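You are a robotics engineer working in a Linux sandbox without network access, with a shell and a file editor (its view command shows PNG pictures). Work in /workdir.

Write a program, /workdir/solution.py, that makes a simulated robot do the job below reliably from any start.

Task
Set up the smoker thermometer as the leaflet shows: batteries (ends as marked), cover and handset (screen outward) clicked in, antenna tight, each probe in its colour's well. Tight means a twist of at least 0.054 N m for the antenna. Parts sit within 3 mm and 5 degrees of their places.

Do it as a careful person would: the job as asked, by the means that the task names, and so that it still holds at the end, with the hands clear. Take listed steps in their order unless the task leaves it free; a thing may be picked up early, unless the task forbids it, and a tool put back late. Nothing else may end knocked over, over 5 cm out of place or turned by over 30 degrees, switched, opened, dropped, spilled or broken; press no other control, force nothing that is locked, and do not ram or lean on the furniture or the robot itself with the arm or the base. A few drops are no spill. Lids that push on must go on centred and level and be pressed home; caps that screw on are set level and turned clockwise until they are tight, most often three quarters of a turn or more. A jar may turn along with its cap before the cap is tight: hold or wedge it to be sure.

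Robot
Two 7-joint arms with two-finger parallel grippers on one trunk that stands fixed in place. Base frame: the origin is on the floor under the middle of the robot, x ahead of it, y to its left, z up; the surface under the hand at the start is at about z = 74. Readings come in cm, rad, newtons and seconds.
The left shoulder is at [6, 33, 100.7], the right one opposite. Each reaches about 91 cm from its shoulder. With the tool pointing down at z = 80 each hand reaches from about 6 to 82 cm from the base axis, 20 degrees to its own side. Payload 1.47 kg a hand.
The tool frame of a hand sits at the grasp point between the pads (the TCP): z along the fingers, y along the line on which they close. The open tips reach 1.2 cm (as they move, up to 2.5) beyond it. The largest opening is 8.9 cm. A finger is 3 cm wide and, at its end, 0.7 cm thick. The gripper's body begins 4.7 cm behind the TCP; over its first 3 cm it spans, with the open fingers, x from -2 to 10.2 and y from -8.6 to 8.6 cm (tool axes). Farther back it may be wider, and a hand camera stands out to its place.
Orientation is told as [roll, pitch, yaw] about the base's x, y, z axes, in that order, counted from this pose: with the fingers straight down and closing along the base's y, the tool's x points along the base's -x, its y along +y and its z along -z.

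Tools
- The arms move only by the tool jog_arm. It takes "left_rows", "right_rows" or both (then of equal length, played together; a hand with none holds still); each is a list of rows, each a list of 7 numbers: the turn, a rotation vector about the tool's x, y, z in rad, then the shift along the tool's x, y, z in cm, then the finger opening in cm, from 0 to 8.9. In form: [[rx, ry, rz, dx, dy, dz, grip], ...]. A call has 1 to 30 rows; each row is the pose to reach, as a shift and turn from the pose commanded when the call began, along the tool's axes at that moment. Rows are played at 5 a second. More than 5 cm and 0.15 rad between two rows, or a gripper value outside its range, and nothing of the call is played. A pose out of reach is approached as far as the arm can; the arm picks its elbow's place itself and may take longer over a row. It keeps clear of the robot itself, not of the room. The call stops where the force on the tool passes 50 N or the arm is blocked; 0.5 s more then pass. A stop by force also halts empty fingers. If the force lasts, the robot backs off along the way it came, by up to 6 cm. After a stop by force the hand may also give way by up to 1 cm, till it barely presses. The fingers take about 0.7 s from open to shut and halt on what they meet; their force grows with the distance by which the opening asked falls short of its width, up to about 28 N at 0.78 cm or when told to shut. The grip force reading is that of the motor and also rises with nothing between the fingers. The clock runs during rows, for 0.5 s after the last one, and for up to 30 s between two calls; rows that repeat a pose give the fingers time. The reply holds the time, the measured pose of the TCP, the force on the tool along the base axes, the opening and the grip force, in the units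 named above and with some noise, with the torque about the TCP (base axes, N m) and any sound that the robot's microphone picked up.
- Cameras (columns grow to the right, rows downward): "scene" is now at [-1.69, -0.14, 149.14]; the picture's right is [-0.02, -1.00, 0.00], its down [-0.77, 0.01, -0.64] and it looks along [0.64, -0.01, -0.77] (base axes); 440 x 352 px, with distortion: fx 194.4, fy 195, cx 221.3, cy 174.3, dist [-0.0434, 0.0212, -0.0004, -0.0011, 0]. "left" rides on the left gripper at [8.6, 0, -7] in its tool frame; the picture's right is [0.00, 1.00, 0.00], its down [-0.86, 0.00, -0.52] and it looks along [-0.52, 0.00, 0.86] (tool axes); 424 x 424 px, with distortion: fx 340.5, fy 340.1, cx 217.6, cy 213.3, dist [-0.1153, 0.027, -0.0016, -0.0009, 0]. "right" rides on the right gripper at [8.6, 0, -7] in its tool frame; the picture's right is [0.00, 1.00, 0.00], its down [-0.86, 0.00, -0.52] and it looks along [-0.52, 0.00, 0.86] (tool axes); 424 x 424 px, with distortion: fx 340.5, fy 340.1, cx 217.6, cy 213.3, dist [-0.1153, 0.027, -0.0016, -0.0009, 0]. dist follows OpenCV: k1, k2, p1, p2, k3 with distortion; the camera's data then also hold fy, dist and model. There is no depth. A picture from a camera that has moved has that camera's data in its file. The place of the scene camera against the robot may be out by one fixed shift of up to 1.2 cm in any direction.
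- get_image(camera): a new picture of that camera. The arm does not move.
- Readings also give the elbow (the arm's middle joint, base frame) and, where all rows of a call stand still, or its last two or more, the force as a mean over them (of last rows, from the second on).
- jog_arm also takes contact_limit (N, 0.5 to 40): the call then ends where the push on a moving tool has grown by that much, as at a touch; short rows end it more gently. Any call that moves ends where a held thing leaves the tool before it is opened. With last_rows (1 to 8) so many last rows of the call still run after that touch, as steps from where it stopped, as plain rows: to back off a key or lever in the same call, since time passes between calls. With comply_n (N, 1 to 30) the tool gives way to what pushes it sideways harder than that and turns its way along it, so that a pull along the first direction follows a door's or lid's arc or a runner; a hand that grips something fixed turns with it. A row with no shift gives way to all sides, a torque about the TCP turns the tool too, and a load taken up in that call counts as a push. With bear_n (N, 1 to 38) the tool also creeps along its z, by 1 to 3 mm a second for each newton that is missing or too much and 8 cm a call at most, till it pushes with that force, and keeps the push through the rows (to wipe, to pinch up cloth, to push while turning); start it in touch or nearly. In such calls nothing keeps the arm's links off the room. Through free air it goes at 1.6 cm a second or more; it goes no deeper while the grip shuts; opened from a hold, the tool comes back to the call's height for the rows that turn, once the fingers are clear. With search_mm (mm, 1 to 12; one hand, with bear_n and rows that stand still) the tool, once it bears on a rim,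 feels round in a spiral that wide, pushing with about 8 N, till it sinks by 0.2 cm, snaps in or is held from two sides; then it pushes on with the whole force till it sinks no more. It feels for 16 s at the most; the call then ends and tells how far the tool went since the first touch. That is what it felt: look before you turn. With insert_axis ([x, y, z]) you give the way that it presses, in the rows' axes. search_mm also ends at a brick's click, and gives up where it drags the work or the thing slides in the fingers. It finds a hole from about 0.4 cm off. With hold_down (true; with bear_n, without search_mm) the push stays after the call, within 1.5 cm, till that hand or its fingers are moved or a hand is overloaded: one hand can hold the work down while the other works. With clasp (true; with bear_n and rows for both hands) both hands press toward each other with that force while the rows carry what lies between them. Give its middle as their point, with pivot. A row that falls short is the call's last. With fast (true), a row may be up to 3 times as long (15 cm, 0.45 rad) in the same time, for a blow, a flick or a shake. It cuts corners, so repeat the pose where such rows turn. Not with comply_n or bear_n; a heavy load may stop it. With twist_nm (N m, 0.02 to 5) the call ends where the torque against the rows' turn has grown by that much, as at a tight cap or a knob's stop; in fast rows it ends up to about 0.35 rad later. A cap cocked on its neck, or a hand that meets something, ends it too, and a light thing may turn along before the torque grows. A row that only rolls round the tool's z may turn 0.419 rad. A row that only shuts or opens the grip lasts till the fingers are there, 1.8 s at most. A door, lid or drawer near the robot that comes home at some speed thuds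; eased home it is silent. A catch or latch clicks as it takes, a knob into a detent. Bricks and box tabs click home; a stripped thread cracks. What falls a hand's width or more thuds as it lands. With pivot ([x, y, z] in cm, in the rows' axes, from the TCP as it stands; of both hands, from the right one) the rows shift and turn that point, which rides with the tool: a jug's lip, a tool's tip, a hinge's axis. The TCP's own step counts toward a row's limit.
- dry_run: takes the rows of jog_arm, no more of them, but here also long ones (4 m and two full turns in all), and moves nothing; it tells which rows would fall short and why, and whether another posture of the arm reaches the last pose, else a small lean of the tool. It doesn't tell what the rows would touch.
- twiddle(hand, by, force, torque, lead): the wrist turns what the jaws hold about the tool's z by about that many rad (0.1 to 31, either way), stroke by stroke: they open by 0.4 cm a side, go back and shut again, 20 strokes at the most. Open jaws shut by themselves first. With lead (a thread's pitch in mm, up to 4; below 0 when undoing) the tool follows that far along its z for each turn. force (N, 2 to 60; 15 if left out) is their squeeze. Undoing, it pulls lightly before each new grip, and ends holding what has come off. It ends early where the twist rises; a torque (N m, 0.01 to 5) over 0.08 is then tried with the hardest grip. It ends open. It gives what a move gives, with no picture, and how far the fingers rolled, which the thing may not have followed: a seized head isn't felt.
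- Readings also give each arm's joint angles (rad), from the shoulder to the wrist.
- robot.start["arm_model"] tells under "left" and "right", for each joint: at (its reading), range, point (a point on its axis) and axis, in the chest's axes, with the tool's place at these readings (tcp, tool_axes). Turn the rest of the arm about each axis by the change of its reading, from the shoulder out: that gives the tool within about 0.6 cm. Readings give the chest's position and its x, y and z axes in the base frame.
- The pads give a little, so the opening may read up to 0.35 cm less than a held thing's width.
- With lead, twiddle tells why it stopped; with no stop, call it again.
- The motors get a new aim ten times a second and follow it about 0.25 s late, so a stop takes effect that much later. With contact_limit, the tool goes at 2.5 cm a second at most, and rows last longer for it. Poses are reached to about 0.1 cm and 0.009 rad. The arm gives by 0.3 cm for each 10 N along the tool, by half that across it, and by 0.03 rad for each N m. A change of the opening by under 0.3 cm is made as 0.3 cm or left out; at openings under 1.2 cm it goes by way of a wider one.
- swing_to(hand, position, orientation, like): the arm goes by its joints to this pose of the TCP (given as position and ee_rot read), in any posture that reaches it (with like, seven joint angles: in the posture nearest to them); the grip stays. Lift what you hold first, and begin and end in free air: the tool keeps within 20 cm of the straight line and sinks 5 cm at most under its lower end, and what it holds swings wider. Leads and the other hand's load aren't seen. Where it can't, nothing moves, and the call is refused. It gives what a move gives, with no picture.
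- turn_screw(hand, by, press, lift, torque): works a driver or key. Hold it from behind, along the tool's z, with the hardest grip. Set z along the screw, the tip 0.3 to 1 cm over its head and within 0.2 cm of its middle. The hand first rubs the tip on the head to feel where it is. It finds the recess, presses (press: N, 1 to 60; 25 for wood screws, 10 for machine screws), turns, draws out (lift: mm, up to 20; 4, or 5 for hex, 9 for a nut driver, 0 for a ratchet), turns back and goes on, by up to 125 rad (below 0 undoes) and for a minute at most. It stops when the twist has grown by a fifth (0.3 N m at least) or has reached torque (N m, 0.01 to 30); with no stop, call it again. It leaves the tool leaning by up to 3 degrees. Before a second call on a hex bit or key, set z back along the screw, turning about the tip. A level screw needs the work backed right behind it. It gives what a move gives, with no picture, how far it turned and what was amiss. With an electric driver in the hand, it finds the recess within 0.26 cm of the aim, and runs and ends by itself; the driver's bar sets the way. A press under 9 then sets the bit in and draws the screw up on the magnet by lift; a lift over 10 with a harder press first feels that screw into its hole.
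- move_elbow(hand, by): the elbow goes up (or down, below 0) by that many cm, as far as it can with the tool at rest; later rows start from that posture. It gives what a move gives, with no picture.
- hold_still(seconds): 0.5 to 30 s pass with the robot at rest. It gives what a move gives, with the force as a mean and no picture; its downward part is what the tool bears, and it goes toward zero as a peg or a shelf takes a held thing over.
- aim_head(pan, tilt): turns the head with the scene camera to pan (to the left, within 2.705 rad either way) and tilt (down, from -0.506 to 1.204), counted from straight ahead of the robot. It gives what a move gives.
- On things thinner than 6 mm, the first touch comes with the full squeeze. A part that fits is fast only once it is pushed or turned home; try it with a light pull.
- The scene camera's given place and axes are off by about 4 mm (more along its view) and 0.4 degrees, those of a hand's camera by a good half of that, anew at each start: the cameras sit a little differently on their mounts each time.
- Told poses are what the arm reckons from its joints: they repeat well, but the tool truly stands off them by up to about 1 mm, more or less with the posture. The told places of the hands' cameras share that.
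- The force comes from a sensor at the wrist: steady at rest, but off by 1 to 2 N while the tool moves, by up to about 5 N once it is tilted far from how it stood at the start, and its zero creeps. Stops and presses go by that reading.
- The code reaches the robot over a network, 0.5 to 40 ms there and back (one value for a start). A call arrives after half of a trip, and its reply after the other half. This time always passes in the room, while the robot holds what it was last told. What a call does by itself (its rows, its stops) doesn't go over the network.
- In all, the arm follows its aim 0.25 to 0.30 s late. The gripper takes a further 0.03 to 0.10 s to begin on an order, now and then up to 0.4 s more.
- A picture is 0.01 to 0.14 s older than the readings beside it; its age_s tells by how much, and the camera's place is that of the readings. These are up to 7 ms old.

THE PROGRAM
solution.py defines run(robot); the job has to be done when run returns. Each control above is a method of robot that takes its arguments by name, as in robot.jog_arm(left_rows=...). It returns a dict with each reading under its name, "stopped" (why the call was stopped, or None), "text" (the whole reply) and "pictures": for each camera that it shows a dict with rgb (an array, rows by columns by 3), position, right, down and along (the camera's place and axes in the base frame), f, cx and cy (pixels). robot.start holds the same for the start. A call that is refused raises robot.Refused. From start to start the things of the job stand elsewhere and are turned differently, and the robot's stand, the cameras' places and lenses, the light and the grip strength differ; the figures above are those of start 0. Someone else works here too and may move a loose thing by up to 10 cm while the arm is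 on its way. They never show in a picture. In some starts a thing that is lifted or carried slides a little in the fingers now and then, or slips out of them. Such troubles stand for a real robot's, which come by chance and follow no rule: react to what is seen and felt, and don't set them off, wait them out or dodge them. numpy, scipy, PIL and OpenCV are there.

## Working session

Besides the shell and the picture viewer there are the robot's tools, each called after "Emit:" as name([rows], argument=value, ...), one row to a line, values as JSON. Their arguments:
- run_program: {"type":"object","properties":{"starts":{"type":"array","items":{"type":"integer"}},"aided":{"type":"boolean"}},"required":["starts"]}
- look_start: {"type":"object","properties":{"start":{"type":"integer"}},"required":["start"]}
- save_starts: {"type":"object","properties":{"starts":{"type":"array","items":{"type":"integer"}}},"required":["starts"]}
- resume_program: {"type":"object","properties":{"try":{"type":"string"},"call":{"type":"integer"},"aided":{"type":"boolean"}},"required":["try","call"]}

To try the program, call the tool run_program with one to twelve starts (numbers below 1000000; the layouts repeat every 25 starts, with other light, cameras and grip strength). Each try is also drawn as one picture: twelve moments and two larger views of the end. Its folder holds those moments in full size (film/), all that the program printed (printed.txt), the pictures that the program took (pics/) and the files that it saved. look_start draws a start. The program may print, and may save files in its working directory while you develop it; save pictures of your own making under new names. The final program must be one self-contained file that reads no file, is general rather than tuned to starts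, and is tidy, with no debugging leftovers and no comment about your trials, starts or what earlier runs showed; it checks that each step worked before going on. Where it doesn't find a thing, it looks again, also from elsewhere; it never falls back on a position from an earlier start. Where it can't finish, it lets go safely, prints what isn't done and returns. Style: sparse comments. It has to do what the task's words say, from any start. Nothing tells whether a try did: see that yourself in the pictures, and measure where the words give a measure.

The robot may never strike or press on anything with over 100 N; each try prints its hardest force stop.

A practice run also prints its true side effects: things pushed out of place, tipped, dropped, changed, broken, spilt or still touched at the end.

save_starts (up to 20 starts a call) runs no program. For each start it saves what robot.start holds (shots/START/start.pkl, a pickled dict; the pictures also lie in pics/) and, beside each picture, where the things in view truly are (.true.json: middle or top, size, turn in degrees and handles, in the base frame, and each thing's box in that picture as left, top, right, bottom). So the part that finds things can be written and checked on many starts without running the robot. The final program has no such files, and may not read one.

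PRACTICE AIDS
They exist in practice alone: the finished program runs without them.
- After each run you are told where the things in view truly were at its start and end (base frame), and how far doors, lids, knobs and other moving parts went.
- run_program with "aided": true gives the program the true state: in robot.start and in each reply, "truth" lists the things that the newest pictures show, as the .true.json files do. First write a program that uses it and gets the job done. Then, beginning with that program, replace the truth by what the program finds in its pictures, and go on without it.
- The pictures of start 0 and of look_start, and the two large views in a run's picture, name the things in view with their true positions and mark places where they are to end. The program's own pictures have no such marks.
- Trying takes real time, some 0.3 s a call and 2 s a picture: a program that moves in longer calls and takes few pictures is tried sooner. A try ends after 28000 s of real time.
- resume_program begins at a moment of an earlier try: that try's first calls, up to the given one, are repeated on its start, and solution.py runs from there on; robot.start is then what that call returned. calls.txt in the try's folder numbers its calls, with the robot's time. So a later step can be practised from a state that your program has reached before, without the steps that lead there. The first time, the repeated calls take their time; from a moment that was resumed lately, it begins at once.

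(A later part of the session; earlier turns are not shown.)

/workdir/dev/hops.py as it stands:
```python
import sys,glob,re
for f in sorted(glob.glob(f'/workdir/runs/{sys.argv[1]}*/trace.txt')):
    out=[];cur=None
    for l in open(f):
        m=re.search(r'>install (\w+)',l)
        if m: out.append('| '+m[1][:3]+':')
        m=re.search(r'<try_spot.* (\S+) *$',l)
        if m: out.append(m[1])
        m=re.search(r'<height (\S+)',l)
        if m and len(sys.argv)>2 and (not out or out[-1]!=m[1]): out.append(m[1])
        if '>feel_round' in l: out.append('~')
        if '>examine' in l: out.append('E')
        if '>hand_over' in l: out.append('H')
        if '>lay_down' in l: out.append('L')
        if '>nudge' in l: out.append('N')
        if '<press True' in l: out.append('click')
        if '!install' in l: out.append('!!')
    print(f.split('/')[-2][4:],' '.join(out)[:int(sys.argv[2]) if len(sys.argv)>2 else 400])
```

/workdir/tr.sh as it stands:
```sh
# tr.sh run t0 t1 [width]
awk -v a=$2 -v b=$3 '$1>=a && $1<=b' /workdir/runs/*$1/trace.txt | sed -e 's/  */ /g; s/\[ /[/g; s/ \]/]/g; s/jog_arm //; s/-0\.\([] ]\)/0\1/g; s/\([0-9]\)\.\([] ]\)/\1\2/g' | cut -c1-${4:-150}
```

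```bash
cd /workdir; python dev/hops.py 036 330; cat dev/lib.py; cat dev/t12.py; cat dev/ml.py; grep -c REFUSED runs/036*/trace.txt
```

```text
start200 | bat: 0.68 click | bat: 0.62 click | bat: 0.54 click | cov: ~ 0.16 click | ant: 0.44 | red: 0.01 | yel: -0.05 | gre: -0.02 | blu: 0.02 | han: E H 0.19 click
start201 | bat: 0.53 click | bat: 0.51 click | bat: N N !! | bat: N !! | bat: N !! | bat: L !! | bat: 0.51 click | cov: 0.10 click | ant: !! | ant: ~ 0.43 | red: 0.15 | yel: 0.06 | gre: 0.01 | blu: 0.00 | han: E H 0.06 click
start202 | bat: 0.50 click | bat: 0.59 click | bat: 0.52 click | cov: 0.12 click | ant: 0.40 | red: 0.05 | yel: -0.01 | gre: 0.05 | blu: 0.03 | han: E H 0.17 click
start204 | bat: 0.57 click | bat: 0.54 click | bat: 1.16 1.16 0.58 click | cov: 0.16 click | ant: 0.46 | red: 0.00 | yel: -0.03 | gre: -0.01 | blu: -0.07 | han: E H ~ 0.17 click
start206 | bat: 0.51 click | bat: 0.52 click | bat: 0.52 click | cov: ~ 0.21 click | ant: 0.51 | red: 0.04 | yel: 0.05 | gre: -0.01 | blu: 0.10 | han: E H ~ 0.24 click
start207 | bat: 0.62 click | bat: 0.57 click | bat: 0.55 click | cov: !! | cov: N !! | cov: !!
start209 | bat: 0.57 click | bat: 0.59 click | bat: !! | bat: 0.50 click | cov: 0.16 click | ant: 0.61 | red: 0.04 | yel: !! | yel: 0.01 | gre: -0.00 | blu: 0.06 | han: E H 0.09 click
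start211 | bat: !! | bat: N !! | bat: N !! | bat: N !! | bat: N !! | bat: N !! | bat: N !! | bat: N !!
start212 | bat: 0.62 click | bat: 0.59 click | bat: 0.61 click | cov: !! | cov: 0.12 click | ant: ~ 0.70 | red: 0.02 | yel: -0.04 | gre: 0.00 | blu: 0.05 | han: E H 0.29 !! | han: E H ~ 0.75 click
start213 | bat: 0.58 click | bat: 0.51 click | bat: N !! | bat: 0.60 click | cov: 0.24 click | ant: 0.39 | red: -0.00 | yel: 0.09 | gre: 0.08 | blu: 0.10 | han: E 0.17 click
start214 | bat: 0.40 click | bat: !! | bat: 0.55 click | bat: 0.55 click | cov: ~ 0.20 click | ant: ~ 0.28 | red: 8.84 8.84 8.83 0.05 | yel: -0.02 | gre: 0.03 | blu: -0.10 | han: E H 0.15 click
start215 | bat: 0.55 click | bat: !! | bat: 0.56 click | bat: L 0.51 click | cov: 0.14 click | ant: 0.44 | red: 0.02 | yel: -0.04 | gre: 0.02 | blu: -0.01 | han: E H L E H 0.20 click
import pickle,glob,sys,time,types
sys.path.insert(0,'/workdir/dev')
for f in sorted(glob.glob('/workdir/src/[a-x]_*.py')): exec(compile(open(f).read(),f,'exec'))
from cam0 import save
np.set_printoptions(suppress=True,linewidth=170,precision=3)
LENS=pose(np.c_[Y,np.cross([-.517,0,.856],Y),unit(np.array([-.517,0,.856]))],[8.6,0,-7]);LENS[:3,1]=unit(LENS[:3,1])
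class FakeArm:
    def __init__(s,side): s.side=side;s.camera=LENS;s.gains=np.ones(3);s.width=8.9
def load(run,src='cam'):
    log=pickle.load(open(glob.glob(f'/workdir/runs/*{run}/log.pkl')[-1],'rb'));arms={k:FakeArm(k) for k in('left','right')};V={}
    for i,c in enumerate(log):
        a=arms[c['side']];a.width=c['width'];a.pose=c['T'];v=View(c,a);v.truth=c.get('truth');v.name=c['name'];v.data=c
        V[c['name']]=V[i]=v
    return V,arms
def true_dock(V):
    for v in V.values():
        for t in v.truth:
            if t['name']=='thermometer dock': return pose(rot((t['yaw']+90)*DEG*Z),[*t['centre'][:2],75.2])
def overlay(v,items,scale=2,crop=None,gamma=.65):
    m=cv2.resize((255*(np.clip(v.rgb,0,255)/255.)**gamma).astype('u1'),None,fx=scale,fy=scale,interpolation=cv2.INTER_CUBIC)
    for body,T,blocks in items:
        C=inv(v.pose)@T;E=outline(v,body,C,moved(inv(v.pose),blocks))
        if not len(E): continue
        uv=v.pixels(apply(C,E[:,0]));tg,n,w=trace(v,v.rgb,E,C,2)
        for p,e,k in zip(uv,np.linalg.norm(tg-uv,axis=1),w): cv2.circle(m,tuple(((p+.5)*scale*4-2).astype(int)),5,(255,0,255) if k==0 else (0,255,255) if e<.6 else (0,0,255),-1,cv2.LINE_AA,2)
    if crop is not None:
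        c,r=crop;c=np.clip(c,r,424-r);m=m[int((c[1]-r)*scale):int((c[1]+r)*scale),int((c[0]-r)*scale):int((c[0]+r)*scale)].copy()
    return m
RUNS=[f.split('/')[-2][3:] for f in sorted(glob.glob('/workdir/runs/02[2-4]*/log.pkl'))]
def ready(run):
    V,arms=load(run,'T');cal=pickle.load(open('/workdir/dev/cal.pkl','rb'))
    for s,a in arms.items(): m,g,T=cal[run,s];a.camera=LENS@pose(rot(m[3:]),m[:3]);a.gains=g*.7;a.dock=T
    th={}
    for v in V.values():
        for t in v.truth: th[t['name'],tuple(t['centre'])]=t
    return V,arms,list(th.values())
def crop(v,P,r,scale,items=(),gamma=.8): return overlay(v,items,scale,(v.project(np.array(P,float)),r),gamma)
class _A: pass
class _Rb: pass
def replay(run,n):
    """views of a run, and a Job as it stood at picture n"""
    log=pickle.load(open(glob.glob(f'/workdir/runs/*{run}/log.pkl')[-1],'rb'));V=[]
    r=_Rb();r.start=pickle.load(open('/workdir/shots/%d/start.pkl'%(int(run.split('start')[1])%25),'rb'));J=Job(r)
    c=log[n];J.dock,J.board,J.leaflet=c['dock'],c['board'],c['leaflet']
    A={}
    for c in log:
        a=A.setdefault(c['side'],_A());a.side,a.width,a.pose,a.camera,a.gains=c['side'],c['width'],c['T'],c['camera'],c['gains']
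        v=View(c,a);v.data=c;v.truth=c['truth'];V.append(v)
    for a in J.arms:
        a.aim=a.home
        if a.side in A: a.camera=A[a.side].camera
    if log[n]['parts']:
        f=J.find;J.find=lambda p:None;J.views=V[:8];J.list_parts();J.find=f
        for p,(name,place,held,side) in zip(J.parts,log[n]['parts']): p.place,p.held=place,held
    return V,J
from lib import *
# offline planning on the true layouts
class Rb: pass
def world(run):
    V,arms,th=ready(run);r=Rb();r.start=pickle.load(open('/workdir/shots/%d/start.pkl'%(int(run[-3:])%25),'rb'));J=Job(r);J.dock=J.board=true_dock(V)
    for a in J.arms: a.aim=a.home
    lt=[t for t in th if 'leaflet' in t['name']][0];J.leaflet=moved(pose(rot((lt['yaw']+90)*DEG*Z),[*lt['centre'][:2],74]),LEAFLET)
    B=[];P={}
    for t in th:
        c=np.array(t['centre']);n=t['name'];Rz=rot(t['yaw']*DEG*Z)
        if n=='battery':
            p=Battery(n,frame(-Z,-Y,(SLOTS[len(B)],BAY_Y,1.9)),c);p.place=pose(Rz@rot(90*DEG*Y),c);B.append(p)
        elif n=='battery cover': p=Cover('cover',shift([0,BAY_Y,2.9]),c);p.place=pose(Rz@rot(90*DEG*Z),c-.3*Z)
        elif n=='antenna': p=Antenna(n,shift(STUD),c);p.place=shift(c-3.9*Z)
        elif n=='handset': p=Handset(n,shift(POCKET+3.9*Z),c);p.place=pose(Rz@rot(90*DEG*Z)@rot((-90 if t['tilt']>45 else 0)*DEG*Y),c)
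        elif 'probe' in n: p=Probe(n.split()[0]);p.place=shift(c-6*Z)
        else: continue
        if n in('battery','battery cover','handset'):
            vs=[v for k,v in V.items() if isinstance(k,str) and np.linalg.norm(v.pose[:3,3]-c)<45 and v.sees(c[None]+.9*Z,J.fixed()).all()];p.place=refine(p,p.place,vs,J.fixed())[0]
        P[p.name]=p
    J.parts=B+[P[n] for n in ['cover','antenna']+[c+' probe' for c in WELLS]+['handset']]
    return J
if __name__=='__main__':
  for run in [r for r in RUNS if len(sys.argv)<2 or r[-3:] in sys.argv[1]]:
    J=world(run);out=[];t0=time.time()
    for p in J.parts:
        c=J.plan_pick(p)
        if not c.arm:
            try:
                n,way=J.plan_nudge(p);out.append('%s:NUDGE %s %.0f lean %d way %s'%(p.name[:3],n.arm.side,n.cost,lean(n.tool)/DEG,way.round(1)));p.place=shift(way-.6*unit(way))@p.place;c=J.plan_pick(p)
            except Trouble: pass
        if not c.arm: out.append(p.name[:3]+':NONE')
        else:
            s=J.plan_seat(c.arm,p,c.grasp);out.append('%s:%s%.0f/%d>%s'%(p.name[:3],c.arm.side[0],c.cost,lean(c.tool)/DEG+.5,'%d'%(lean(s.tool)/DEG+.5) if s.arm else 'X'))
        p.place=J.dock@p.seat
    print(run[-3:],' '.join(out),'%.0fs'%(time.time()-t0))
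"""montage of logged pictures: ml.py cols scale run:name,name ..."""
import sys,pickle,glob,cv2,numpy as np
sys.path.insert(0,'/workdir/dev')
from cam0 import save
ims=[]
for a in sys.argv[3:]:
    r,_,names=a.partition(':')
    for f in sorted(glob.glob(f'/workdir/runs/*{r}/log.pkl')):
        for i,c in enumerate(pickle.load(open(f,'rb'))):
            if not names or c['name'] in names.split(',') or str(i) in names.split(','):
                m=cv2.resize(np.asarray(c['rgb']),None,fx=float(sys.argv[2]),fy=float(sys.argv[2]),interpolation=cv2.INTER_AREA if float(sys.argv[2])<1 else cv2.INTER_CUBIC).copy()
                cv2.putText(m,'%s %d %s'%(f.split('/')[-2][9:],i,c['name']),(3,12),0,.45,(0,255,255),1);ims.append(m)
save(ims,int(sys.argv[1]))
runs/036_start200/trace.txt:0
runs/036_start201/trace.txt:0
runs/036_start202/trace.txt:4
runs/036_start204/trace.txt:0
runs/036_start206/trace.txt:0
runs/036_start207/trace.txt:0
runs/036_start209/trace.txt:0
runs/036_start211/trace.txt:0
runs/036_start212/trace.txt:1
runs/036_start213/trace.txt:0
runs/036_start214/trace.txt:1
runs/036_start215/trace.txt:0
```

```bash
cd /workdir && f(){ grep -v "^ *[0-9.]* *\. \|picture" runs/$1/trace.txt | sed -e 's/  */ /g; s/\[ /[/g; s/ \]/]/g' | awk -v a=$2 -v b=$3 '$1>=a && $1<=b' | cut -c1-${4:-170}; }; declare -f f > dev/f.sh; f 036_start211 95 200; echo; f 036_start207 290 380
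```

```text
 97.7 <inspect True T([65.96 4.65 75.9] x[0. 0.02 -1.] z[0. 1. 0.02])
 97.7 <find None T([65.96 4.65 75.9] x[0. 0.02 -1.] z[0. 1. 0.02])
 97.7 >bring battery
 97.7 >pick battery
 97.7 <plan_pick Choice(inf None None open None) 
 97.7 >nudge battery
 97.7 <plan_pick Choice(inf None None open None) 
 97.7 <plan_pick Choice(inf None None open None) 
 97.7 <plan_pick Choice(inf None None open None) 
 97.7 <plan_pick Choice(inf None None open None) 
 97.7 <plan_pick Choice(18.4 left T([66.99 11.61 77.71] x[-1. 0. -0.] z[0. 0.02 -1.]) open 6.6) 
 97.7 <plan_pick Choice(inf None None open None) 
 97.7 <plan_pick Choice(19.9 left T([66.99 13.61 77.71] x[-1. 0. -0.] z[0. 0.02 -1.]) open 5.8) 
 97.7 <plan_pick Choice(inf None None open None) 
 97.7 <plan_pick Choice(17.0 left T([66.01 18. 78.03] x[0. 1. 0.02] z[0. 0.02 -1.]) open 2.9) 
 97.7 <plan_pick Choice(inf None None open None) 
 97.7 !plan_nudge Trouble('no way to grasp the battery')
 97.7 !nudge Trouble('no way to grasp the battery')
 97.7 !pick Trouble('no way to grasp the battery')
 97.7 !bring Trouble('no way to grasp the battery')
 97.7 !install Trouble('no way to grasp the battery')
 97.7 >recover battery no way to grasp the battery
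 97.7 >install battery
 97.7 >find battery
 97.7 >inspect battery [65.96 3.9 75.88] [T([65.96 4.65 75.9] x[0. 0.02 -1.] z[0. 1. 0.02])]
 133.0 <inspect False None
 134.6 >inspect battery [66.11 3.95 76.]
 140.3 <inspect True T([65.92 4.71 75.94] x[-0. 0.05 -1.] z[-0.02 1. 0.05])
 140.3 <find None T([65.92 4.71 75.94] x[-0. 0.05 -1.] z[-0.02 1. 0.05])
 140.3 >bring battery
 140.3 >pick battery
 140.3 <plan_pick Choice(inf None None open None) 
 140.3 >nudge battery
 140.3 <plan_pick Choice(inf None None open None) 
 140.3 <plan_pick Choice(inf None None open None) 
 140.3 <plan_pick Choice(inf None None open None) 
 140.3 <plan_pick Choice(inf None None open None) 
 140.3 <plan_pick Choice(20.0 left T([66.81 11.62 77.75] x[1. 0.02 0.] z[-0. 0.05 -1.]) open 6.6) 
 140.3 <plan_pick Choice(inf None None open None) 
 140.3 <plan_pick Choice(20.6 left T([66.78 13.62 77.75] x[1. 0.02 0.] z[-0. 0.05 -1.]) open 5.8) 
 140.3 <plan_pick Choice(inf None None open None) 
 140.3 <plan_pick Choice(17.2 left T([65.53 17.99 78.14] x[-0.02 1. 0.05] z[0.09 0.06 -0.99]) open 2.9) 
 140.3 <plan_pick Choice(inf None None open None) 
 140.3 !plan_nudge Trouble('no way to grasp the battery')
 140.3 !nudge Trouble('no way to grasp the battery')
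 140.3 !pick Trouble('no way to grasp the battery')
 140.3 !bring Trouble('no way to grasp the battery')
 140.3 !install Trouble('no way to grasp the battery')
 140.3 >recover battery no way to grasp the battery
 140.3 >install battery
 140.3 >find battery
 140.3 >inspect battery [65.94 3.96 75.9] [T([65.92 4.71 75.94] x[-0. 0.05 -1.] z[-0.02 1. 0.05])]
 175.6 <inspect False None
 178.0 >inspect battery [66.09 3.88 76.]
 184.5 <inspect True T([65.95 4.66 75.82] x[-0. 0.06 -1.] z[-0.02 1. 0.06])
 184.5 <find None T([65.95 4.66 75.82] x[-0. 0.06 -1.] z[-0.02 1. 0.06])
 184.5 >bring battery
 184.5 >pick battery
 184.5 <plan_pick Choice(inf None None open None) 
 184.5 >nudge battery
 184.5 <plan_pick Choice(inf None None open None) 
 184.5 <plan_pick Choice(inf None None open None) 
 184.5 <plan_pick Choice(inf None None open None) 
 184.5 <plan_pick Choice(inf None None open None) 
 184.5 <plan_pick Choice(20.5 left T([66.83 11.57 77.78] x[1. 0.02 0.] z[-0. 0.06 -1.]) open 6.6) 
 184.5 <plan_pick Choice(inf None None open None) 
 184.5 <plan_pick Choice(21.5 left T([66.8 13.57 77.78] x[1. 0.02 0.] z[-0. 0.06 -1.]) open 5.8) 
 184.5 <plan_pick Choice(inf None None open None) 
 184.5 <plan_pick Choice(17.2 left T([65.72 17.94 78.03] x[-0.02 1. 0.06] z[-0. 0.06 -1.]) open 2.9) 
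 184.5 <plan_pick Choice(inf None None open None) 
 184.5 !plan_nudge Trouble('no way to grasp the battery')
 184.5 !nudge Trouble('no way to grasp the battery')
 184.5 !pick Trouble('no way to grasp the battery')
 184.5 !bring Trouble('no way to grasp the battery')
 184.5 !install Trouble('no way to grasp the battery')
 184.5 >recover battery no way to grasp the battery
 184.5 >install battery
 184.5 >find battery
 184.5 >inspect battery [65.96 3.91 75.78] [T([65.95 4.66 75.82] x[-0. 0.06 -1.] z[-0.02 1. 0.06])]

 296.5 <inspect False None
 304.0 >inspect cover [60.92 6.35 76.]
 314.3 <inspect False None
 314.3 >inspect cover [65.86 -7.85 76.]
 324.6 <inspect True T([64.58 -6.06 78.94] x[0.99 0.12 -0.09] z[-0.14 0.41 -0.9])
 324.6 <find None T([64.58 -6.06 78.94] x[0.99 0.12 -0.09] z[-0.14 0.41 -0.9])
 324.6 >bring cover
 324.6 >pick cover
 324.6 <plan_pick Choice(inf None None open None) 
 324.6 >nudge cover
 324.6 !plan_nudge Trouble('no way to grasp the cover')
 324.6 !nudge Trouble('no way to grasp the cover')
 324.6 !pick Trouble('no way to grasp the cover')
 324.6 !bring Trouble('no way to grasp the cover')
 324.6 !install Trouble('no way to grasp the cover')
 324.6 >recover cover no way to grasp the cover
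 324.6 >install cover
 324.6 >find cover
 324.6 >inspect cover [64.58 -6.06 78.94] [T([64.58 -6.06 78.94] x[0.99 0.12 -0.09] z[-0.14 0.41 -0.9])]
 329.0 <inspect False None
 331.5 >inspect cover [25.38 -4.04 76.]
 336.9 <inspect False None
 365.1 >inspect cover [65.99 -7.74 76.]
 370.7 <inspect False None
 370.7 >inspect cover [61.79 -6.98 76.]
 378.6 <inspect False None
 378.6 >inspect cover [60.7 -2.21 76.]
```

```bash
cd /workdir && . dev/f.sh; grep -n "not where" runs/036_start209/trace.txt | head -1; f 036_start209 0 999 | grep -A22 "install yellow" | head -30; echo; f 036_start212 0 999 | grep -A20 "install cover" | grep "confirm\|inspect\|find"; f 036_start214 0 999 | grep -B6 -A14 "missed" | grep "confirm\|inspect\|find"|head
```

```text
474: 465.6    !confirm Trouble('the yellow probe is not where it was')
 463.5 >install yellow probe
 463.5 >bring yellow probe
 463.5 >pick yellow probe
 463.5 <plan_pick Choice(2.0 right T([63.66 -28.94 87.54] x[1. -0. 0.] z[0. -0. -1.]) open 2.7) 
 463.5 >hover right T([63.66 -28.94 87.54] x[1. -0. 0.] z[0. -0. -1.]) 3.00
 465.6 >confirm yellow probe view41
 465.6 !confirm Trouble('the yellow probe is not where it was')
 465.6 !pick Trouble('the yellow probe is not where it was')
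 465.6 !bring Trouble('the yellow probe is not where it was')
 465.6 !install Trouble('the yellow probe is not where it was')
 465.6 >recover yellow probe the yellow probe is not where it was
 465.6 >install yellow probe
 465.6 >find yellow probe
 465.6 >inspect yellow probe [63.73 -22.88 86.12] [T([63.73 -16.91 75.65] x[1. 0. 0.] z[-0. 0. 1.]),T([63.74 -20.91 75.66] x[1. 0. 0.] z[-0. 0. 1.]),T([63.75 -24.91 75.67
 470.6 <inspect True T([63.74 -28.98 75.65] x[1. -0. 0.] z[-0. 0. 1.])
 470.6 <find None T([63.74 -28.98 75.65] x[1. -0. 0.] z[-0. 0. 1.])
 470.6 >bring yellow probe
 470.6 >pick yellow probe
 470.6 <plan_pick Choice(1.9 right T([63.73 -28.94 87.55] x[0.5 -0.87 0.] z[0. -0. -1.]) open 2.7) 
 470.6 >hover right T([63.73 -28.94 87.55] x[0.5 -0.87 0.] z[0. -0. -1.]) 3.00
 473.5 >confirm yellow probe view44
 473.5 <confirm None T([63.73 -28.99 75.65] x[1. -0. 0.] z[-0. 0. 1.])
 474.9 >close_in right T([63.71 -28.95 87.54] x[0.5 -0.87 0.] z[0. -0. -1.])
 479.7 <close_in True 
 479.7 >take right yellow probe grasp T([63.71 -28.95 87.54] x[0.5 -0.87 0.] z[0. -0. -1.])
 485.4 >insert right
 485.4 >line_up right
 488.0 <refit_dock None T([58.98 -0.5 75.2] x[1. 0.02 0.] z[-0. 0. 1.])
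 488.0 <line_up T([63.36 -4.75 88.88] x[0.02 -1. 0.] z[0. -0. -1.]) 
 500.4 <try_spot None 0.01

 205.7 >confirm cover view30
 205.7 !confirm Trouble('the cover is not where it was')
 205.7 >find cover
 208.5 >inspect cover [56.05 40.42 76.]
 212.1 <inspect True T([56.14 40.47 75.62] x[0.82 0.56 -0.13] z[0.06 0.15 0.99])
 212.1 <find None T([56.14 40.47 75.62] x[0.82 0.56 -0.13] z[0.06 0.15 0.99])
 215.2 >confirm cover view34
 215.2 <confirm None T([56.13 40.49 75.63] x[0.82 0.56 -0.14] z[0.06 0.16 0.99])
 145.6 >confirm battery view26
 145.6 <confirm None T([67.08 12.1 76.32] x[-0. 0.03 -1.] z[0.02 -1. -0.03])
 154.7 >find battery
 154.7 >inspect battery [67.06 12.85 76.35] [T([67.08 12.1 76.32] x[-0. 0.03 -1.] z[0.02 -1. -0.03])]
 159.2 <inspect True T([67.07 12.1 76.27] x[0. 0.01 -1.] z[-0. -1. -0.01])
 159.2 <find None T([67.07 12.1 76.27] x[0. 0.01 -1.] z[-0. -1. -0.01])
 168.1 >confirm battery view29
 168.1 <confirm None T([67.03 12.07 76.2] x[0. -0.01 -1.] z[0. -1. 0.01])
```

```bash
cd /workdir && . dev/f.sh; f 036_start201 185 420 150 | grep -v "plan_pick Choice(inf\|close_in\|>confirm\|!bring\|!install\|!pick\|>bring\|>pick" | head -90
```

```text
 190.0 <press True 
 191.4 >install battery
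 191.4 >nudge battery
 191.4 <plan_pick Choice(21.8 right T([73.9 -2.34 76.55] x[-0.98 0.03 -0.17] z[0.17 -0.01 -0.98]) open 6.6) 
 191.4 <plan_nudge [Choice(4.5 right T([74.28 -9.42 77.11] x[0.12 -0.94 0.32] z[0.32 -0.27 -0.91]) open 0.0),[0.13 3.6 -0.]] 
 191.4 >hover right T([74.28 -9.42 77.11] x[0.12 -0.94 0.32] z[0.32 -0.27 -0.91])
 206.2 <confirm None T([75.1 -5.36 74.7] x[-0. -0. -1.] z[-0.04 -1. 0.])
 218.0 >find battery
 218.0 >inspect battery [75.23 -1.61 74.7] [T([75.2 -2.36 74.7] x[-0. -0. -1.] z[-0.04 -1. 0.])]
 224.0 <inspect True T([75.09 -2.15 74.6] x[-0. -0.03 -1.] z[-0.01 -1. 0.03])
 224.0 <find None T([75.09 -2.15 74.6] x[-0. -0.03 -1.] z[-0.01 -1. 0.03])
 224.0 >nudge battery
 224.0 <plan_pick Choice(22.8 right T([74.33 0.91 76.8] x[0.71 0.01 0.71] z[0.71 -0.03 -0.71]) open 6.6) 
 224.0 <plan_nudge [Choice(3.2 right T([74.36 -7.34 76.94] x[0.08 -0.97 -0.24] z[0.33 0.26 -0.91]) open 0.0),[0.04 3.6 -0.]] 
 224.0 >hover right T([74.36 -7.34 76.94] x[0.08 -0.97 -0.24] z[0.33 0.26 -0.91])
 224.0 !hover Trouble('there is no room over the part')
 224.0 !nudge Trouble('there is no room over the part')
 224.0 >recover battery there is no room over the part
 224.0 >install battery
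 224.0 >find battery
 224.0 >inspect battery [75.09 -1.4 74.58] [T([75.09 -2.15 74.6] x[-0. -0.03 -1.] z[-0.01 -1. 0.03])]
 234.7 <inspect True T([75.08 -2.15 74.66] x[-0. -0.04 -1.] z[-0.01 -1. 0.04])
 234.7 <find None T([75.08 -2.15 74.66] x[-0. -0.04 -1.] z[-0.01 -1. 0.04])
 234.7 >nudge battery
 234.7 <plan_pick Choice(22.6 right T([74.32 0.94 76.86] x[0.71 0.02 0.71] z[0.71 -0.03 -0.71]) open 6.6) 
 234.7 <plan_nudge [Choice(3.2 right T([74.36 -7.35 76.97] x[0.08 -0.97 -0.24] z[0.33 0.26 -0.91]) open 0.0),[0.03 3.6 -0.]] 
 234.7 >hover right T([74.36 -7.35 76.97] x[0.08 -0.97 -0.24] z[0.33 0.26 -0.91])
 234.7 !hover Trouble('there is no room over the part')
 234.7 !nudge Trouble('there is no room over the part')
 234.7 >recover battery there is no room over the part
 234.7 >install battery
 234.7 >find battery
 234.7 >inspect battery [75.09 -1.4 74.63] [T([75.08 -2.15 74.66] x[-0. -0.04 -1.] z[-0.01 -1. 0.04])]
 244.8 <inspect True T([75.08 -2.16 74.72] x[-0. -0.05 -1.] z[-0.01 -1. 0.05])
 244.8 <find None T([75.08 -2.16 74.72] x[-0. -0.05 -1.] z[-0.01 -1. 0.05])
 244.8 >nudge battery
 244.8 <plan_pick Choice(22.5 right T([74.33 0.96 76.92] x[0.71 0.03 0.71] z[0.71 -0.04 -0.71]) open 6.6) 
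 244.8 <plan_nudge [Choice(3.1 right T([74.35 -7.36 77.] x[0.08 -0.97 -0.24] z[0.33 0.25 -0.91]) open 0.0),[0.04 3.6 -0.]] 
 244.8 >hover right T([74.35 -7.36 77.] x[0.08 -0.97 -0.24] z[0.33 0.25 -0.91])
 244.8 !hover Trouble('there is no room over the part')
 244.8 !nudge Trouble('there is no room over the part')
 244.8 >recover battery there is no room over the part
 244.8 >install battery
 244.8 >find battery
 244.8 >inspect battery [75.09 -1.41 74.68] [T([75.08 -2.16 74.72] x[-0. -0.05 -1.] z[-0.01 -1. 0.05])]
 256.2 <inspect True T([75.07 -2.16 74.75] x[-0. -0.04 -1.] z[-0.01 -1. 0.04])
 256.2 <find None T([75.07 -2.16 74.75] x[-0. -0.04 -1.] z[-0.01 -1. 0.04])
 256.2 <plan_pick Choice(23.8 right T([74.52 -2.07 76.79] x[-0.97 -0. -0.26] z[0.26 -0.04 -0.96]) open 6.6) 
 256.2 >hover right T([74.52 -2.07 76.79] x[-0.97 -0. -0.26] z[0.26 -0.04 -0.96]) 6.60
 268.5 <confirm None T([75.12 -2.19 74.7] x[0. -0. -1.] z[0.01 -1. 0.])
 268.5 <plan_pick Choice(20.6 right T([73.76 -2.21 76.61] x[-0.98 -0.01 -0.17] z[0.17 0. -0.98]) open 6.6) 
 268.5 >hover right T([73.76 -2.21 76.61] x[-0.98 -0.01 -0.17] z[0.17 0. -0.98]) 6.60
 272.4 <confirm None T([75.12 -2.18 74.7] x[0. -0. -1.] z[0.01 -1. 0.])
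 277.8 >take right battery grasp T([73.77 -2.2 76.61] x[-0.98 -0.01 -0.17] z[0.17 0. -0.98])
 281.4 >insert right
 281.4 >line_up right
 281.4 <insert False 
 281.4 >lay_down right
 281.4 <plan_rest Choice(0.6 right T([38.17 -6.3 76.84] x[-1. 0. 0.] z[-0. -0. -1.]) open 6.2) 
 286.2 !lay_down Slipped('the battery slipped')
 286.2 >recover battery the battery slipped
 287.2 >install battery
 287.2 >find battery
 290.8 >inspect battery [37.2 -5.65 76.]
 294.1 <inspect True T([37.07 -6.41 74.79] x[-0. -0.03 -1.] z[-0.03 -1. 0.03])
 294.1 <find None T([37.07 -6.41 74.79] x[-0. -0.03 -1.] z[-0.03 -1. 0.03])
 294.1 <plan_pick Choice(2.8 right T([37.07 -6.35 76.87] x[-0.03 -1. 0.03] z[-0. -0.03 -1.]) open 2.9) 
 294.1 >hover right T([37.07 -6.35 76.87] x[-0.03 -1. 0.03] z[-0. -0.03 -1.]) 3.00
 302.9 <confirm None T([37.08 -6.37 74.7] x[-0. -0. -1.] z[-0.01 -1. 0.])
 309.1 >take right battery grasp T([37.08 -6.37 76.78] x[-0.01 -1. 0.] z[-0. -0. -1.])
 312.1 >insert right
 312.1 >line_up right
 315.1 <refit_dock None T([59.22 -5.54 75.2] x[1. 0. -0.] z[0. 0. 1.])
 315.1 <line_up T([59.21 -1.05 79.73] x[0. -1. 0.] z[-0. -0. -1.]) 
 322.2 <try_spot None 0.51
 322.2 <insert True 
 322.2 <bring right 
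 322.2 >let_go right 0.50
 324.6 >poke battery 20
 324.6 <plan_poke Choice(0.4 right T([59.2 -1.04 80.77] x[0. -1. 0.] z[0. 0. -1.]) open 0.0) 
 330.3 >press right 20 0.78
 334.9 <press True 
 341.1 <refit_dock None T([59.21 -5.55 75.2] x[1. 0. -0.] z[0. 0. 1.])
 341.1 <refit_dock None T([59.21 -5.6 75.2] x[1. 0.01 -0.] z[0. 0. 1.])
 341.1 <seated True battery [0.87 0.12 0.01 0.15 0.15]
 341.1 <refit_dock None T([59.21 -5.6 75.2] x[1. 0.01 -0.] z[0. 0. 1.])
 341.1 <refit_dock None T([59.21 -5.56 75.2] x[1. 0. -0.] z[0. 0. 1.])
 341.1 <seated True battery [0.92 0.09 0.01 0.14 0.15]
 341.1 <refit_dock None T([59.21 -5.6 75.2] x[1. 0.01 -0.] z[0. 0. 1.])
 341.1 <refit_dock None T([59.21 -5.56 75.2] x[1. 0. -0.] z[0. 0. 1.])
```

```bash
cd /workdir && . dev/f.sh; sh tr.sh 036_start214 145 154 170; echo; f 036_start213 150 215 150 | grep -v "plan_pick Choice(inf\|close_in\|>confirm\|!bring\|!install\|!pick\|>bring\|>pick" | tail -22; echo;  grep -B12 -m1 "met something" runs/036_start215/trace.txt | sed -e 's/  */ /g' | cut -c1-220
```

```text
 145.6 . l 1 p[64.99 11.87 84.18] w3.00 F[-0.1 -0.3 0] 
 145.6 picture 26 left
 145.6 >confirm battery view26
 145.6 <confirm None T([67.08 12.1 76.32] x[0 0.03 -1] z[0.02 -1 -0.03])
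 146.6 . l 1 p[65 11.87 84.18] w3.00 F[-0.2 -0.4 0.1] 
 146.6 >close_in left T([66.55 12.02 78.33] x[-0.02 1 0.03] z[0.26 0.04 -0.97])
 148.0 . l 4 p[65.7 11.93 81.76] w3.00 F[-0.2 -0.2 0] 
 149.7 . l 6 3.5 p[66.24 11.91 79.46] w3.00 F[-0.2 -0.2 -0.1] 
 151.4 . l 6 3 p[66.44 12.06 78.27] w3.00 F[-0.1 -0.1 0] 
 151.4 <close_in True 
 151.4 >take left battery grasp T([66.55 12.02 78.33] x[-0.02 1 0.03] z[0.26 0.04 -0.97])
 152.4 . l 1 p[66.56 12.06 78.35] w2.43 F[2 -0.2 0.5] 
 153.3 . l 1 p[66.49 12.08 78.32] w2.92 F[-0.1 0 0] 

 152.6 <bring left 
 152.6 >let_go left 0.50
 155.0 >poke battery 20
 155.0 <plan_poke Choice(0.4 left T([56.49 8.97 80.77] x[0. -1. 0.] z[0. 0. -1.]) open 0.0) 
 160.7 >press left 20 0.83
 165.2 <press True 
 166.6 <plan_pick Choice(4.9 left T([48.95 23.3 77.96] x[0.95 -0.31 0.02] z[0.02 -0.01 -1.]) open 2.9) 
 166.6 >install battery
 166.6 <plan_pick Choice(4.9 left T([48.95 23.3 77.96] x[0.95 -0.31 0.02] z[0.02 -0.01 -1.]) open 2.9) 
 166.6 >hover left T([48.95 23.3 77.96] x[0.95 -0.31 0.02] z[0.02 -0.01 -1.]) 3.00
 191.1 <confirm None T([49.73 23.09 75.9] x[0. -0. -1.] z[0.95 -0.31 0.])
 197.3 >take left battery grasp T([48.97 23.34 77.98] x[0.95 -0.31 0.] z[0. -0. -1.])
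 200.0 >insert left
 200.0 >line_up left
 202.9 <refit_dock None T([59.21 4.49 75.2] x[1. 0.01 0.] z[-0. 0. 1.])
 202.9 <line_up T([61.85 9.81 79.78] x[0.01 -1. 0.] z[0. -0. -1.]) 
 210.0 <try_spot None 0.51
 210.0 <insert True 
 210.0 <bring left 
 210.0 >let_go left 0.50
 212.3 >poke battery 20
 212.3 <plan_poke Choice(0.4 left T([61.87 9.02 80.78] x[0.01 -1. 0.] z[0. 0. -1.]) open 0.0) 

 167.2 picture 25 left
 167.2 >confirm battery view25
 167.2 <confirm None T([49.44 15.92 75.9 ] x[ 0. 0. -1.] z[-0.7 -0.71 -0. ])
 168.3 . jog_arm l 1 p[49.38 18.04 83.86] w1.99 F[-0.5 0.2 0.2] 
 168.3 >close_in left T([48.99 15.76 78.31] x[ 0.68 0.66 -0.31] z[-0.16 -0.28 -0.95])
 169.7 . jog_arm l 4 p[49.52 16.72 81.63] w1.99 F[-0.6 0.2 0.3] 
 171.5 . jog_arm l 6 3.5 p[49.14 16.08 79.44] w1.99 F[-0.5 0.1 -0.1] 
 172.7 . jog_arm l 6 3 p[49.12 16.01 79.19] w1.99 F[-0.9 0.4 0.7] stopped in row 3 (left hand): the force on the tool changed by as much as was asked; the commanded pose now lies on the row's line, as far along as th 
 173.6 . jog_arm l 5 3 p[49.11 16. 79.17] w1.96 F[-1.6 0.8 0.1] stopped in row 2 (left hand): the force on the tool changed by as much as was asked; the commanded pose now lies on the row's line, as far along as th 
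 174.6 . jog_arm l 2 p[49.12 16. 79.18] w1.96 F[-3.2 -0.7 0.8] 
 174.6 <close_in False 
 175.9 . jog_arm l 4 p[49.9 17.37 83.55] w1.99 F[-0.6 0.4 -0.1] 
 175.9 !pick Trouble('the fingers met something on the way to the battery')
```

```bash
cd /workdir && . dev/f.sh; f 036_start212 545 700 150 | grep -v "plan_pick Choice(inf\|close_in\|>confirm\|!bring\|!install\|!pick\|>bring\|>pick" | head -60; echo; f 036_start215 590 700 150 | grep -A14 -m1 "hand_over"
```

```text
 560.3 >take left handset grasp T([41.06 3.11 91.13] x[-0. 0.7 -0.71] z[-0.01 -0.71 -0.7])
 564.6 <hand_over True 
 564.6 >insert left
 564.6 >line_up left
 572.6 <refit_dock None T([58.84 9.38 75.2] x[1. 0.03 0.] z[-0. 0. 1.])
 572.6 <held_pose T([0.06 0. 5.75] x[-1. 0. 0.] z[0. 0. -1.]) was T([0.06 0. 4.39] x[-1. 0. 0.] z[0. 0. -1.]) info [1.36 0. 0. 0.91 0.59 65.]
 573.9 <refit_dock None T([58.86 9.37 75.2] x[1. 0.03 0.] z[-0. 0. 1.])
 573.9 <held_pose T([0.06 0. 5.75] x[-1. 0. 0.] z[0. 0. -1.]) was T([0.06 0. 5.75] x[-1. 0. 0.] z[0. 0. -1.]) info [0. 0. 0. 0.89 0.89 67.]
 573.9 <line_up T([56.09 3.46 87.76] x[-1. -0.03 -0.] z[0. -0. -1.]) 
 581.1 <try_spot None 0.29
 581.1 <insert True 
 581.1 <bring left 
 581.1 >press left 28 0.59
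 592.3 <press False 
 592.3 >let_go left 1.00
 594.5 >poke handset 28
 594.5 <plan_poke Choice(0.2 left T([56.03 3.44 88.34] x[-1. -0.03 0.] z[0. 0. -1.]) open 0.0) 
 599.5 >press left 28 -0.17
 600.4 <press False 
 601.8 !poke Trouble('the handset did not click in')
 601.8 >recover handset the handset did not click in
 601.8 >install handset
 601.8 >find handset
 601.8 >inspect handset [57.12 3.5 81.43] [T([57.12 3.5 81.43] x[1. 0.03 0.01] z[-0.01 0. 1.])]
 610.4 <inspect True T([58.09 3.53 81.97] x[0.68 0.01 -0.73] z[0.73 0.02 0.68])
 610.4 <find None T([58.09 3.53 81.97] x[0.68 0.01 -0.73] z[0.73 0.02 0.68])
 610.4 <plan_pick Choice(8.4 left T([57.03 3.52 83.12] x[-0.73 -0.02 -0.68] z[0.68 0.01 -0.73]) open 7.8) 
 610.4 >hover left T([57.03 3.52 83.12] x[-0.73 -0.02 -0.68] z[0.68 0.01 -0.73]) 7.80
 618.5 <confirm None T([58.06 3.59 82.01] x[0.68 0.01 -0.74] z[0.74 0.02 0.68])
 623.5 >take left handset grasp T([57. 3.57 83.16] x[-0.74 -0.02 -0.68] z[0.68 0.01 -0.74])
 628.1 >examine left
 629.2 REFUSED swing_to [42.05 1.56 94.] like [0.2 0.22 0. 2.47 1.75 1.48 -1.12] from [0.52 0.15 0.06 2.13 -1.11 0.45 -1.59]: it found no way there; n
 638.9 <slid_pose T([41.93 -0.15 94.07] x[-0.02 -1. 0.] z[-1. 0.02 0.]) info [0.72 0.14 0.02 0.18 0.4 0.28 0.28]
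 638.9 >insert left
 638.9 >line_up left
 638.9 <insert False 
 638.9 >hand_over left
 638.9 <plan_handover [grasp,T([40.95 1.27 89.11] x[0. 0.71 -0.7] z[-0. -0.7 -0.71])] 
 653.5 >take right handset grasp T([40.92 -3.05 91.12] x[0.01 -0.71 -0.71] z[0.01 0.71 -0.71])
 658.2 <hand_over True 
 658.2 >insert right
 658.2 >line_up right
 662.9 <refit_dock None T([58.9 9.37 75.2] x[1. 0.02 0.] z[-0. 0. 1.])
 662.9 <held_pose T([-0.04 0. 5.03] x[1. 0. 0.] z[0. 0. -1.]) was T([-0.05 0. 4.31] x[1. 0. 0.] z[0. 0. -1.]) info [0.72 0. 0. 0.84 0.56 65.]
 664.0 <refit_dock None T([58.88 9.39 75.2] x[1. 0.02 0.] z[-0. 0. 1.])
 664.0 <held_pose T([-0.04 0. 5.03] x[1. 0. 0.] z[0. 0. -1.]) was T([-0.04 0. 5.03] x[1. 0. 0.] z[0. 0. -1.]) info [0. 0. 0. 0.86 0.86 67.]
 664.0 <line_up T([56.04 3.52 87.05] x[1. 0.02 0.] z[0. -0. -1.]) 
 669.8 >feel_round right
 676.2 >press right 5 0.66
 679.4 <press False 
 679.4 <try_spot None 0.75
 679.4 <insert True 
 679.4 <bring right 
 679.4 >press right 28 1.05
 685.9 <press True 
 685.9 >let_go right 1.00
 688.3 >poke handset 28
 688.3 <plan_poke Choice(0.2 right T([56. 3.5 88.35] x[1. 0.02 0.] z[0. 0. -1.]) open 0.0) 
 694.3 >press right 28 0.33

 650.3 >hand_over right
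 650.3 <hand_over False 
 650.3 >lay_down right
 650.3 <plan_rest Choice(3.8 right T([34.66 -0.44 76.81] x[0.97 0. 0.22] z[0.22 -0. -0.97]) open 6.8) 
 667.3 >let_go right 1.20
 669.6 >find handset
 669.6 >inspect handset [39.25 -0.41 74.88] [T([39.25 -0.41 74.88] x[0. -0. 1.] z[-1. -0. 0.])]
 674.1 <inspect True T([39.19 -0.4 74.9] x[-0.01 -0. 1.] z[-1. 0. -0.01])
 674.1 <find None T([39.19 -0.4 74.9] x[-0.01 -0. 1.] z[-1. 0. -0.01])
 674.1 >pick handset
 674.1 <plan_pick Choice(5.8 right T([39.18 -0.41 76.46] x[1. -0. 0.01] z[0.01 0. -1.]) open 7.8) 
 674.1 >hover right T([39.18 -0.41 76.46] x[1. -0. 0.01] z[0.01 0. -1.]) 7.80
 678.5 >confirm handset view56
 678.5 <confirm None T([39.16 -0.41 74.9] x[-0. -0. 1.] z[-1. 0. -0.])
 678.5 >close_in right T([39.16 -0.41 76.46] x[1. -0. 0.] z[0. 0. -1.])
```

```bash
cd /workdir && sh tr.sh 036_start212 574 600 110; python dev/hd.py 036_start212 | tail -12; cat dev/hd.py
```

```text
 574.8 . l 1 p[56.12 3.45 91.41] w5.59 F[0.4 -0.6 -1.4] 
 576.3 . l 5 3.5 p[56.09 3.44 89.63] w5.59 F[0.3 -0.5 -1] 
 577.3 . l 2 p[56.09 3.43 89.72] w5.59 F[0.6 -0.7 -0.8] 
 580.0 . l 12 2.5 p[56.13 3.47 87.95] w5.59 F[0.5 -0.6 -0.2] stopped in row 11 (left hand): the force on the t
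 581.1 . l 3 2.5 p[56.12 3.47 87.95] w5.59 F[0.4 -0.4 0.1] stopped in row 3 (left hand): the force on the tool
 581.1 <try_spot None 0.29
 581.1 <insert True 
 581.1 <bring left 
 581.1 >press left 28 0.59
 582.2 . l 3 p[56.1 3.46 87.95] w5.59 F[0.7 -0.3 2.6] 
 583.3 . l 3 p[56.09 3.46 87.95] w5.59 F[0.1 -0.3 9] 
 584.4 . l 3 p[56.07 3.46 87.95] w5.59 F[0 -0.4 14.2] 
 585.6 . l 3 p[56.1 3.47 87.92] w5.59 F[1.9 -1.4 18.4] 
 586.7 . l 3 p[56.25 3.48 87.87] w5.59 F[2.8 -0.6 22] 
 587.8 . l 3 p[56.42 3.48 87.76] w5.59 F[4.7 -0.3 25] 
 588.9 . l 3 p[56.59 3.49 87.59] w5.59 F[5.9 -0.6 25.6] 
 590.0 . l 3 p[56.8 3.52 87.4] w5.59 F[6.9 -0.6 25.3] 
 591.2 . l 3 p[57.11 3.51 87.16] w5.59 F[7.6 -1 24.5] 
 592.3 . l 3 p[57.13 3.52 87.18] w5.59 F[1 -0.4 0.2] 
 592.3 <press False 
 592.3 >let_go left 1.00
 593.2 . l 1 p[57.12 3.52 87.18] w6.60 F[0.4 -0.4 -0.5] 
 594.5 . l 4 p[57.09 3.53 91.68] w6.60 F[0.4 -0.2 -0.7] 
 594.5 >poke handset 28
 594.5 <plan_poke Choice(0.2 left T([56.03 3.44 88.34] x[-1 -0.03 0] z[0 0 -1]) open 0.0) 
 595.9 . l 1 p[57.09 3.53 91.71] w0.00 F[0.4 -0.3 -0.6] 
 597.2 . l 4 p[56 3.45 89.52] w0.00 F[0.4 -0.2 -0.6] 
 599.5 . l 9 2.5 p[56.04 3.46 87.77] w0.00 F[0.2 -0.3 -0.4] 
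 599.5 >press left 28 -0.17
036_start212 |  batt 23(6 3 13)|  batt 25(-3 7 2)|  batt 27(6 2 3)|  cove 35(5 -3 -6)|  ante 37(-6 -1 23)|  red  40(4 1 4)|  yell 42(11 -2 -2)|  gree 44(6 0 3)|  blue 46(12 5 4)|  hand 48(-5 3 40) 51(3 8 -7) 53(24 -1 8) 54(26 -3 -121) 58(-2 5 15) 61(-0 2 0) 63(11 0 69) 64(20 2 1)
import sys;sys.path.insert(0,'/workdir/dev')
from lib import *
MID={'battery':0,'cover':.3,'antenna':3.9,'handset':0}
for f in sorted(glob.glob(f'/workdir/runs/{sys.argv[1]}*/log.pkl')):
    L=pickle.load(open(f,'rb'));out=[];last=None
    for n,c in enumerate(L):
        for k,(nm,pl,held,side) in enumerate(c['parts']):
            if side==c['side']:
                P=c['T']@held;mid=apply(P,MID.get(nm,6.05)*Z)
                ts=[t for t in c['truth'] or [] if t['name']==('battery cover' if nm=='cover' else nm) and np.linalg.norm(t['centre']-mid)<2]
                if k!=last: out.append('\n  '+nm[:4]);last=k
                if ts: e=(np.array(ts[0]['centre'])-mid)@c['T'][:3,:3];out.append(' %d(%.0f %.0f %.0f)'%(n,*(e*100)))
                else: out.append(' %d?'%n)
    print(f.split('/')[-2],''.join(out).replace('\n','|'))
```

```bash
cd /workdir && . dev/f.sh; f 036_start213 0 999 150 | grep -v "close_in\|>confirm\|!bring\|!install\|!pick\|>bring\|>pick" | grep -B8 -A12 -m1 "!nudge" | uniq -c -f1; rm -f v/a.png; python dev/ml.py 3 1 036_start207:36,37,38,39,40,41; . dev/f.sh; f 036_start207 262 300 150 | grep -v "close_in"
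```

```text
      1  212.3 <plan_poke Choice(0.4 left T([61.87 9.02 80.78] x[0.01 -1. 0.] z[0. 0. -1.]) open 0.0) 
      1  218.1 >press left 20 0.84
      1  222.6 <press True 
      1  224.0 <plan_pick Choice(inf None None open None) 
      1  224.0 >install battery
      1  224.0 <plan_pick Choice(inf None None open None) 
      1  224.0 >nudge battery
      1  224.0 !plan_nudge Trouble('no way to grasp the battery')
      1  224.0 !nudge Trouble('no way to grasp the battery')
      1  224.0 >recover battery no way to grasp the battery
      1  224.0 >install battery
      1  224.0 >find battery
      1  224.0 >inspect battery [61.93 10.28 75.81] [T([61.96 9.53 75.84] x[0. -0.04 -1.] z[0.04 -1. 0.04])]
      1  234.3 <inspect False None
      1  234.3 >inspect battery [59.16 9.74 77.09] [T([59.17 8.99 77.09] x[0. -0. -1.] z[0.01 -1. 0.])]
      1  234.3 <inspect False None
      1  236.1 >inspect battery [70.84 -5.16 76.]
      1  242.6 <inspect True T([70.04 -4.62 75.94] x[-0.05 0.03 -1.] z[-0.81 0.59 0.06])
      1  242.6 <find None T([70.04 -4.62 75.94] x[-0.05 0.03 -1.] z[-0.81 0.59 0.06])
      1  242.6 <plan_pick Choice(6.3 right T([70.13 -4.69 78.01] x[0.81 -0.59 -0.06] z[-0.05 0.03 -1.]) open 2.9) 
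      1  242.6 >hover right T([70.13 -4.69 78.01] x[0.81 -0.59 -0.06] z[-0.05 0.03 -1.]) 3.00
 276.7 >inspect cover [58.51 -2.02 76.]
 286.2 <inspect False None
 286.2 >inspect cover [62.87 -6.42 76.]
 296.5 <inspect False None
```

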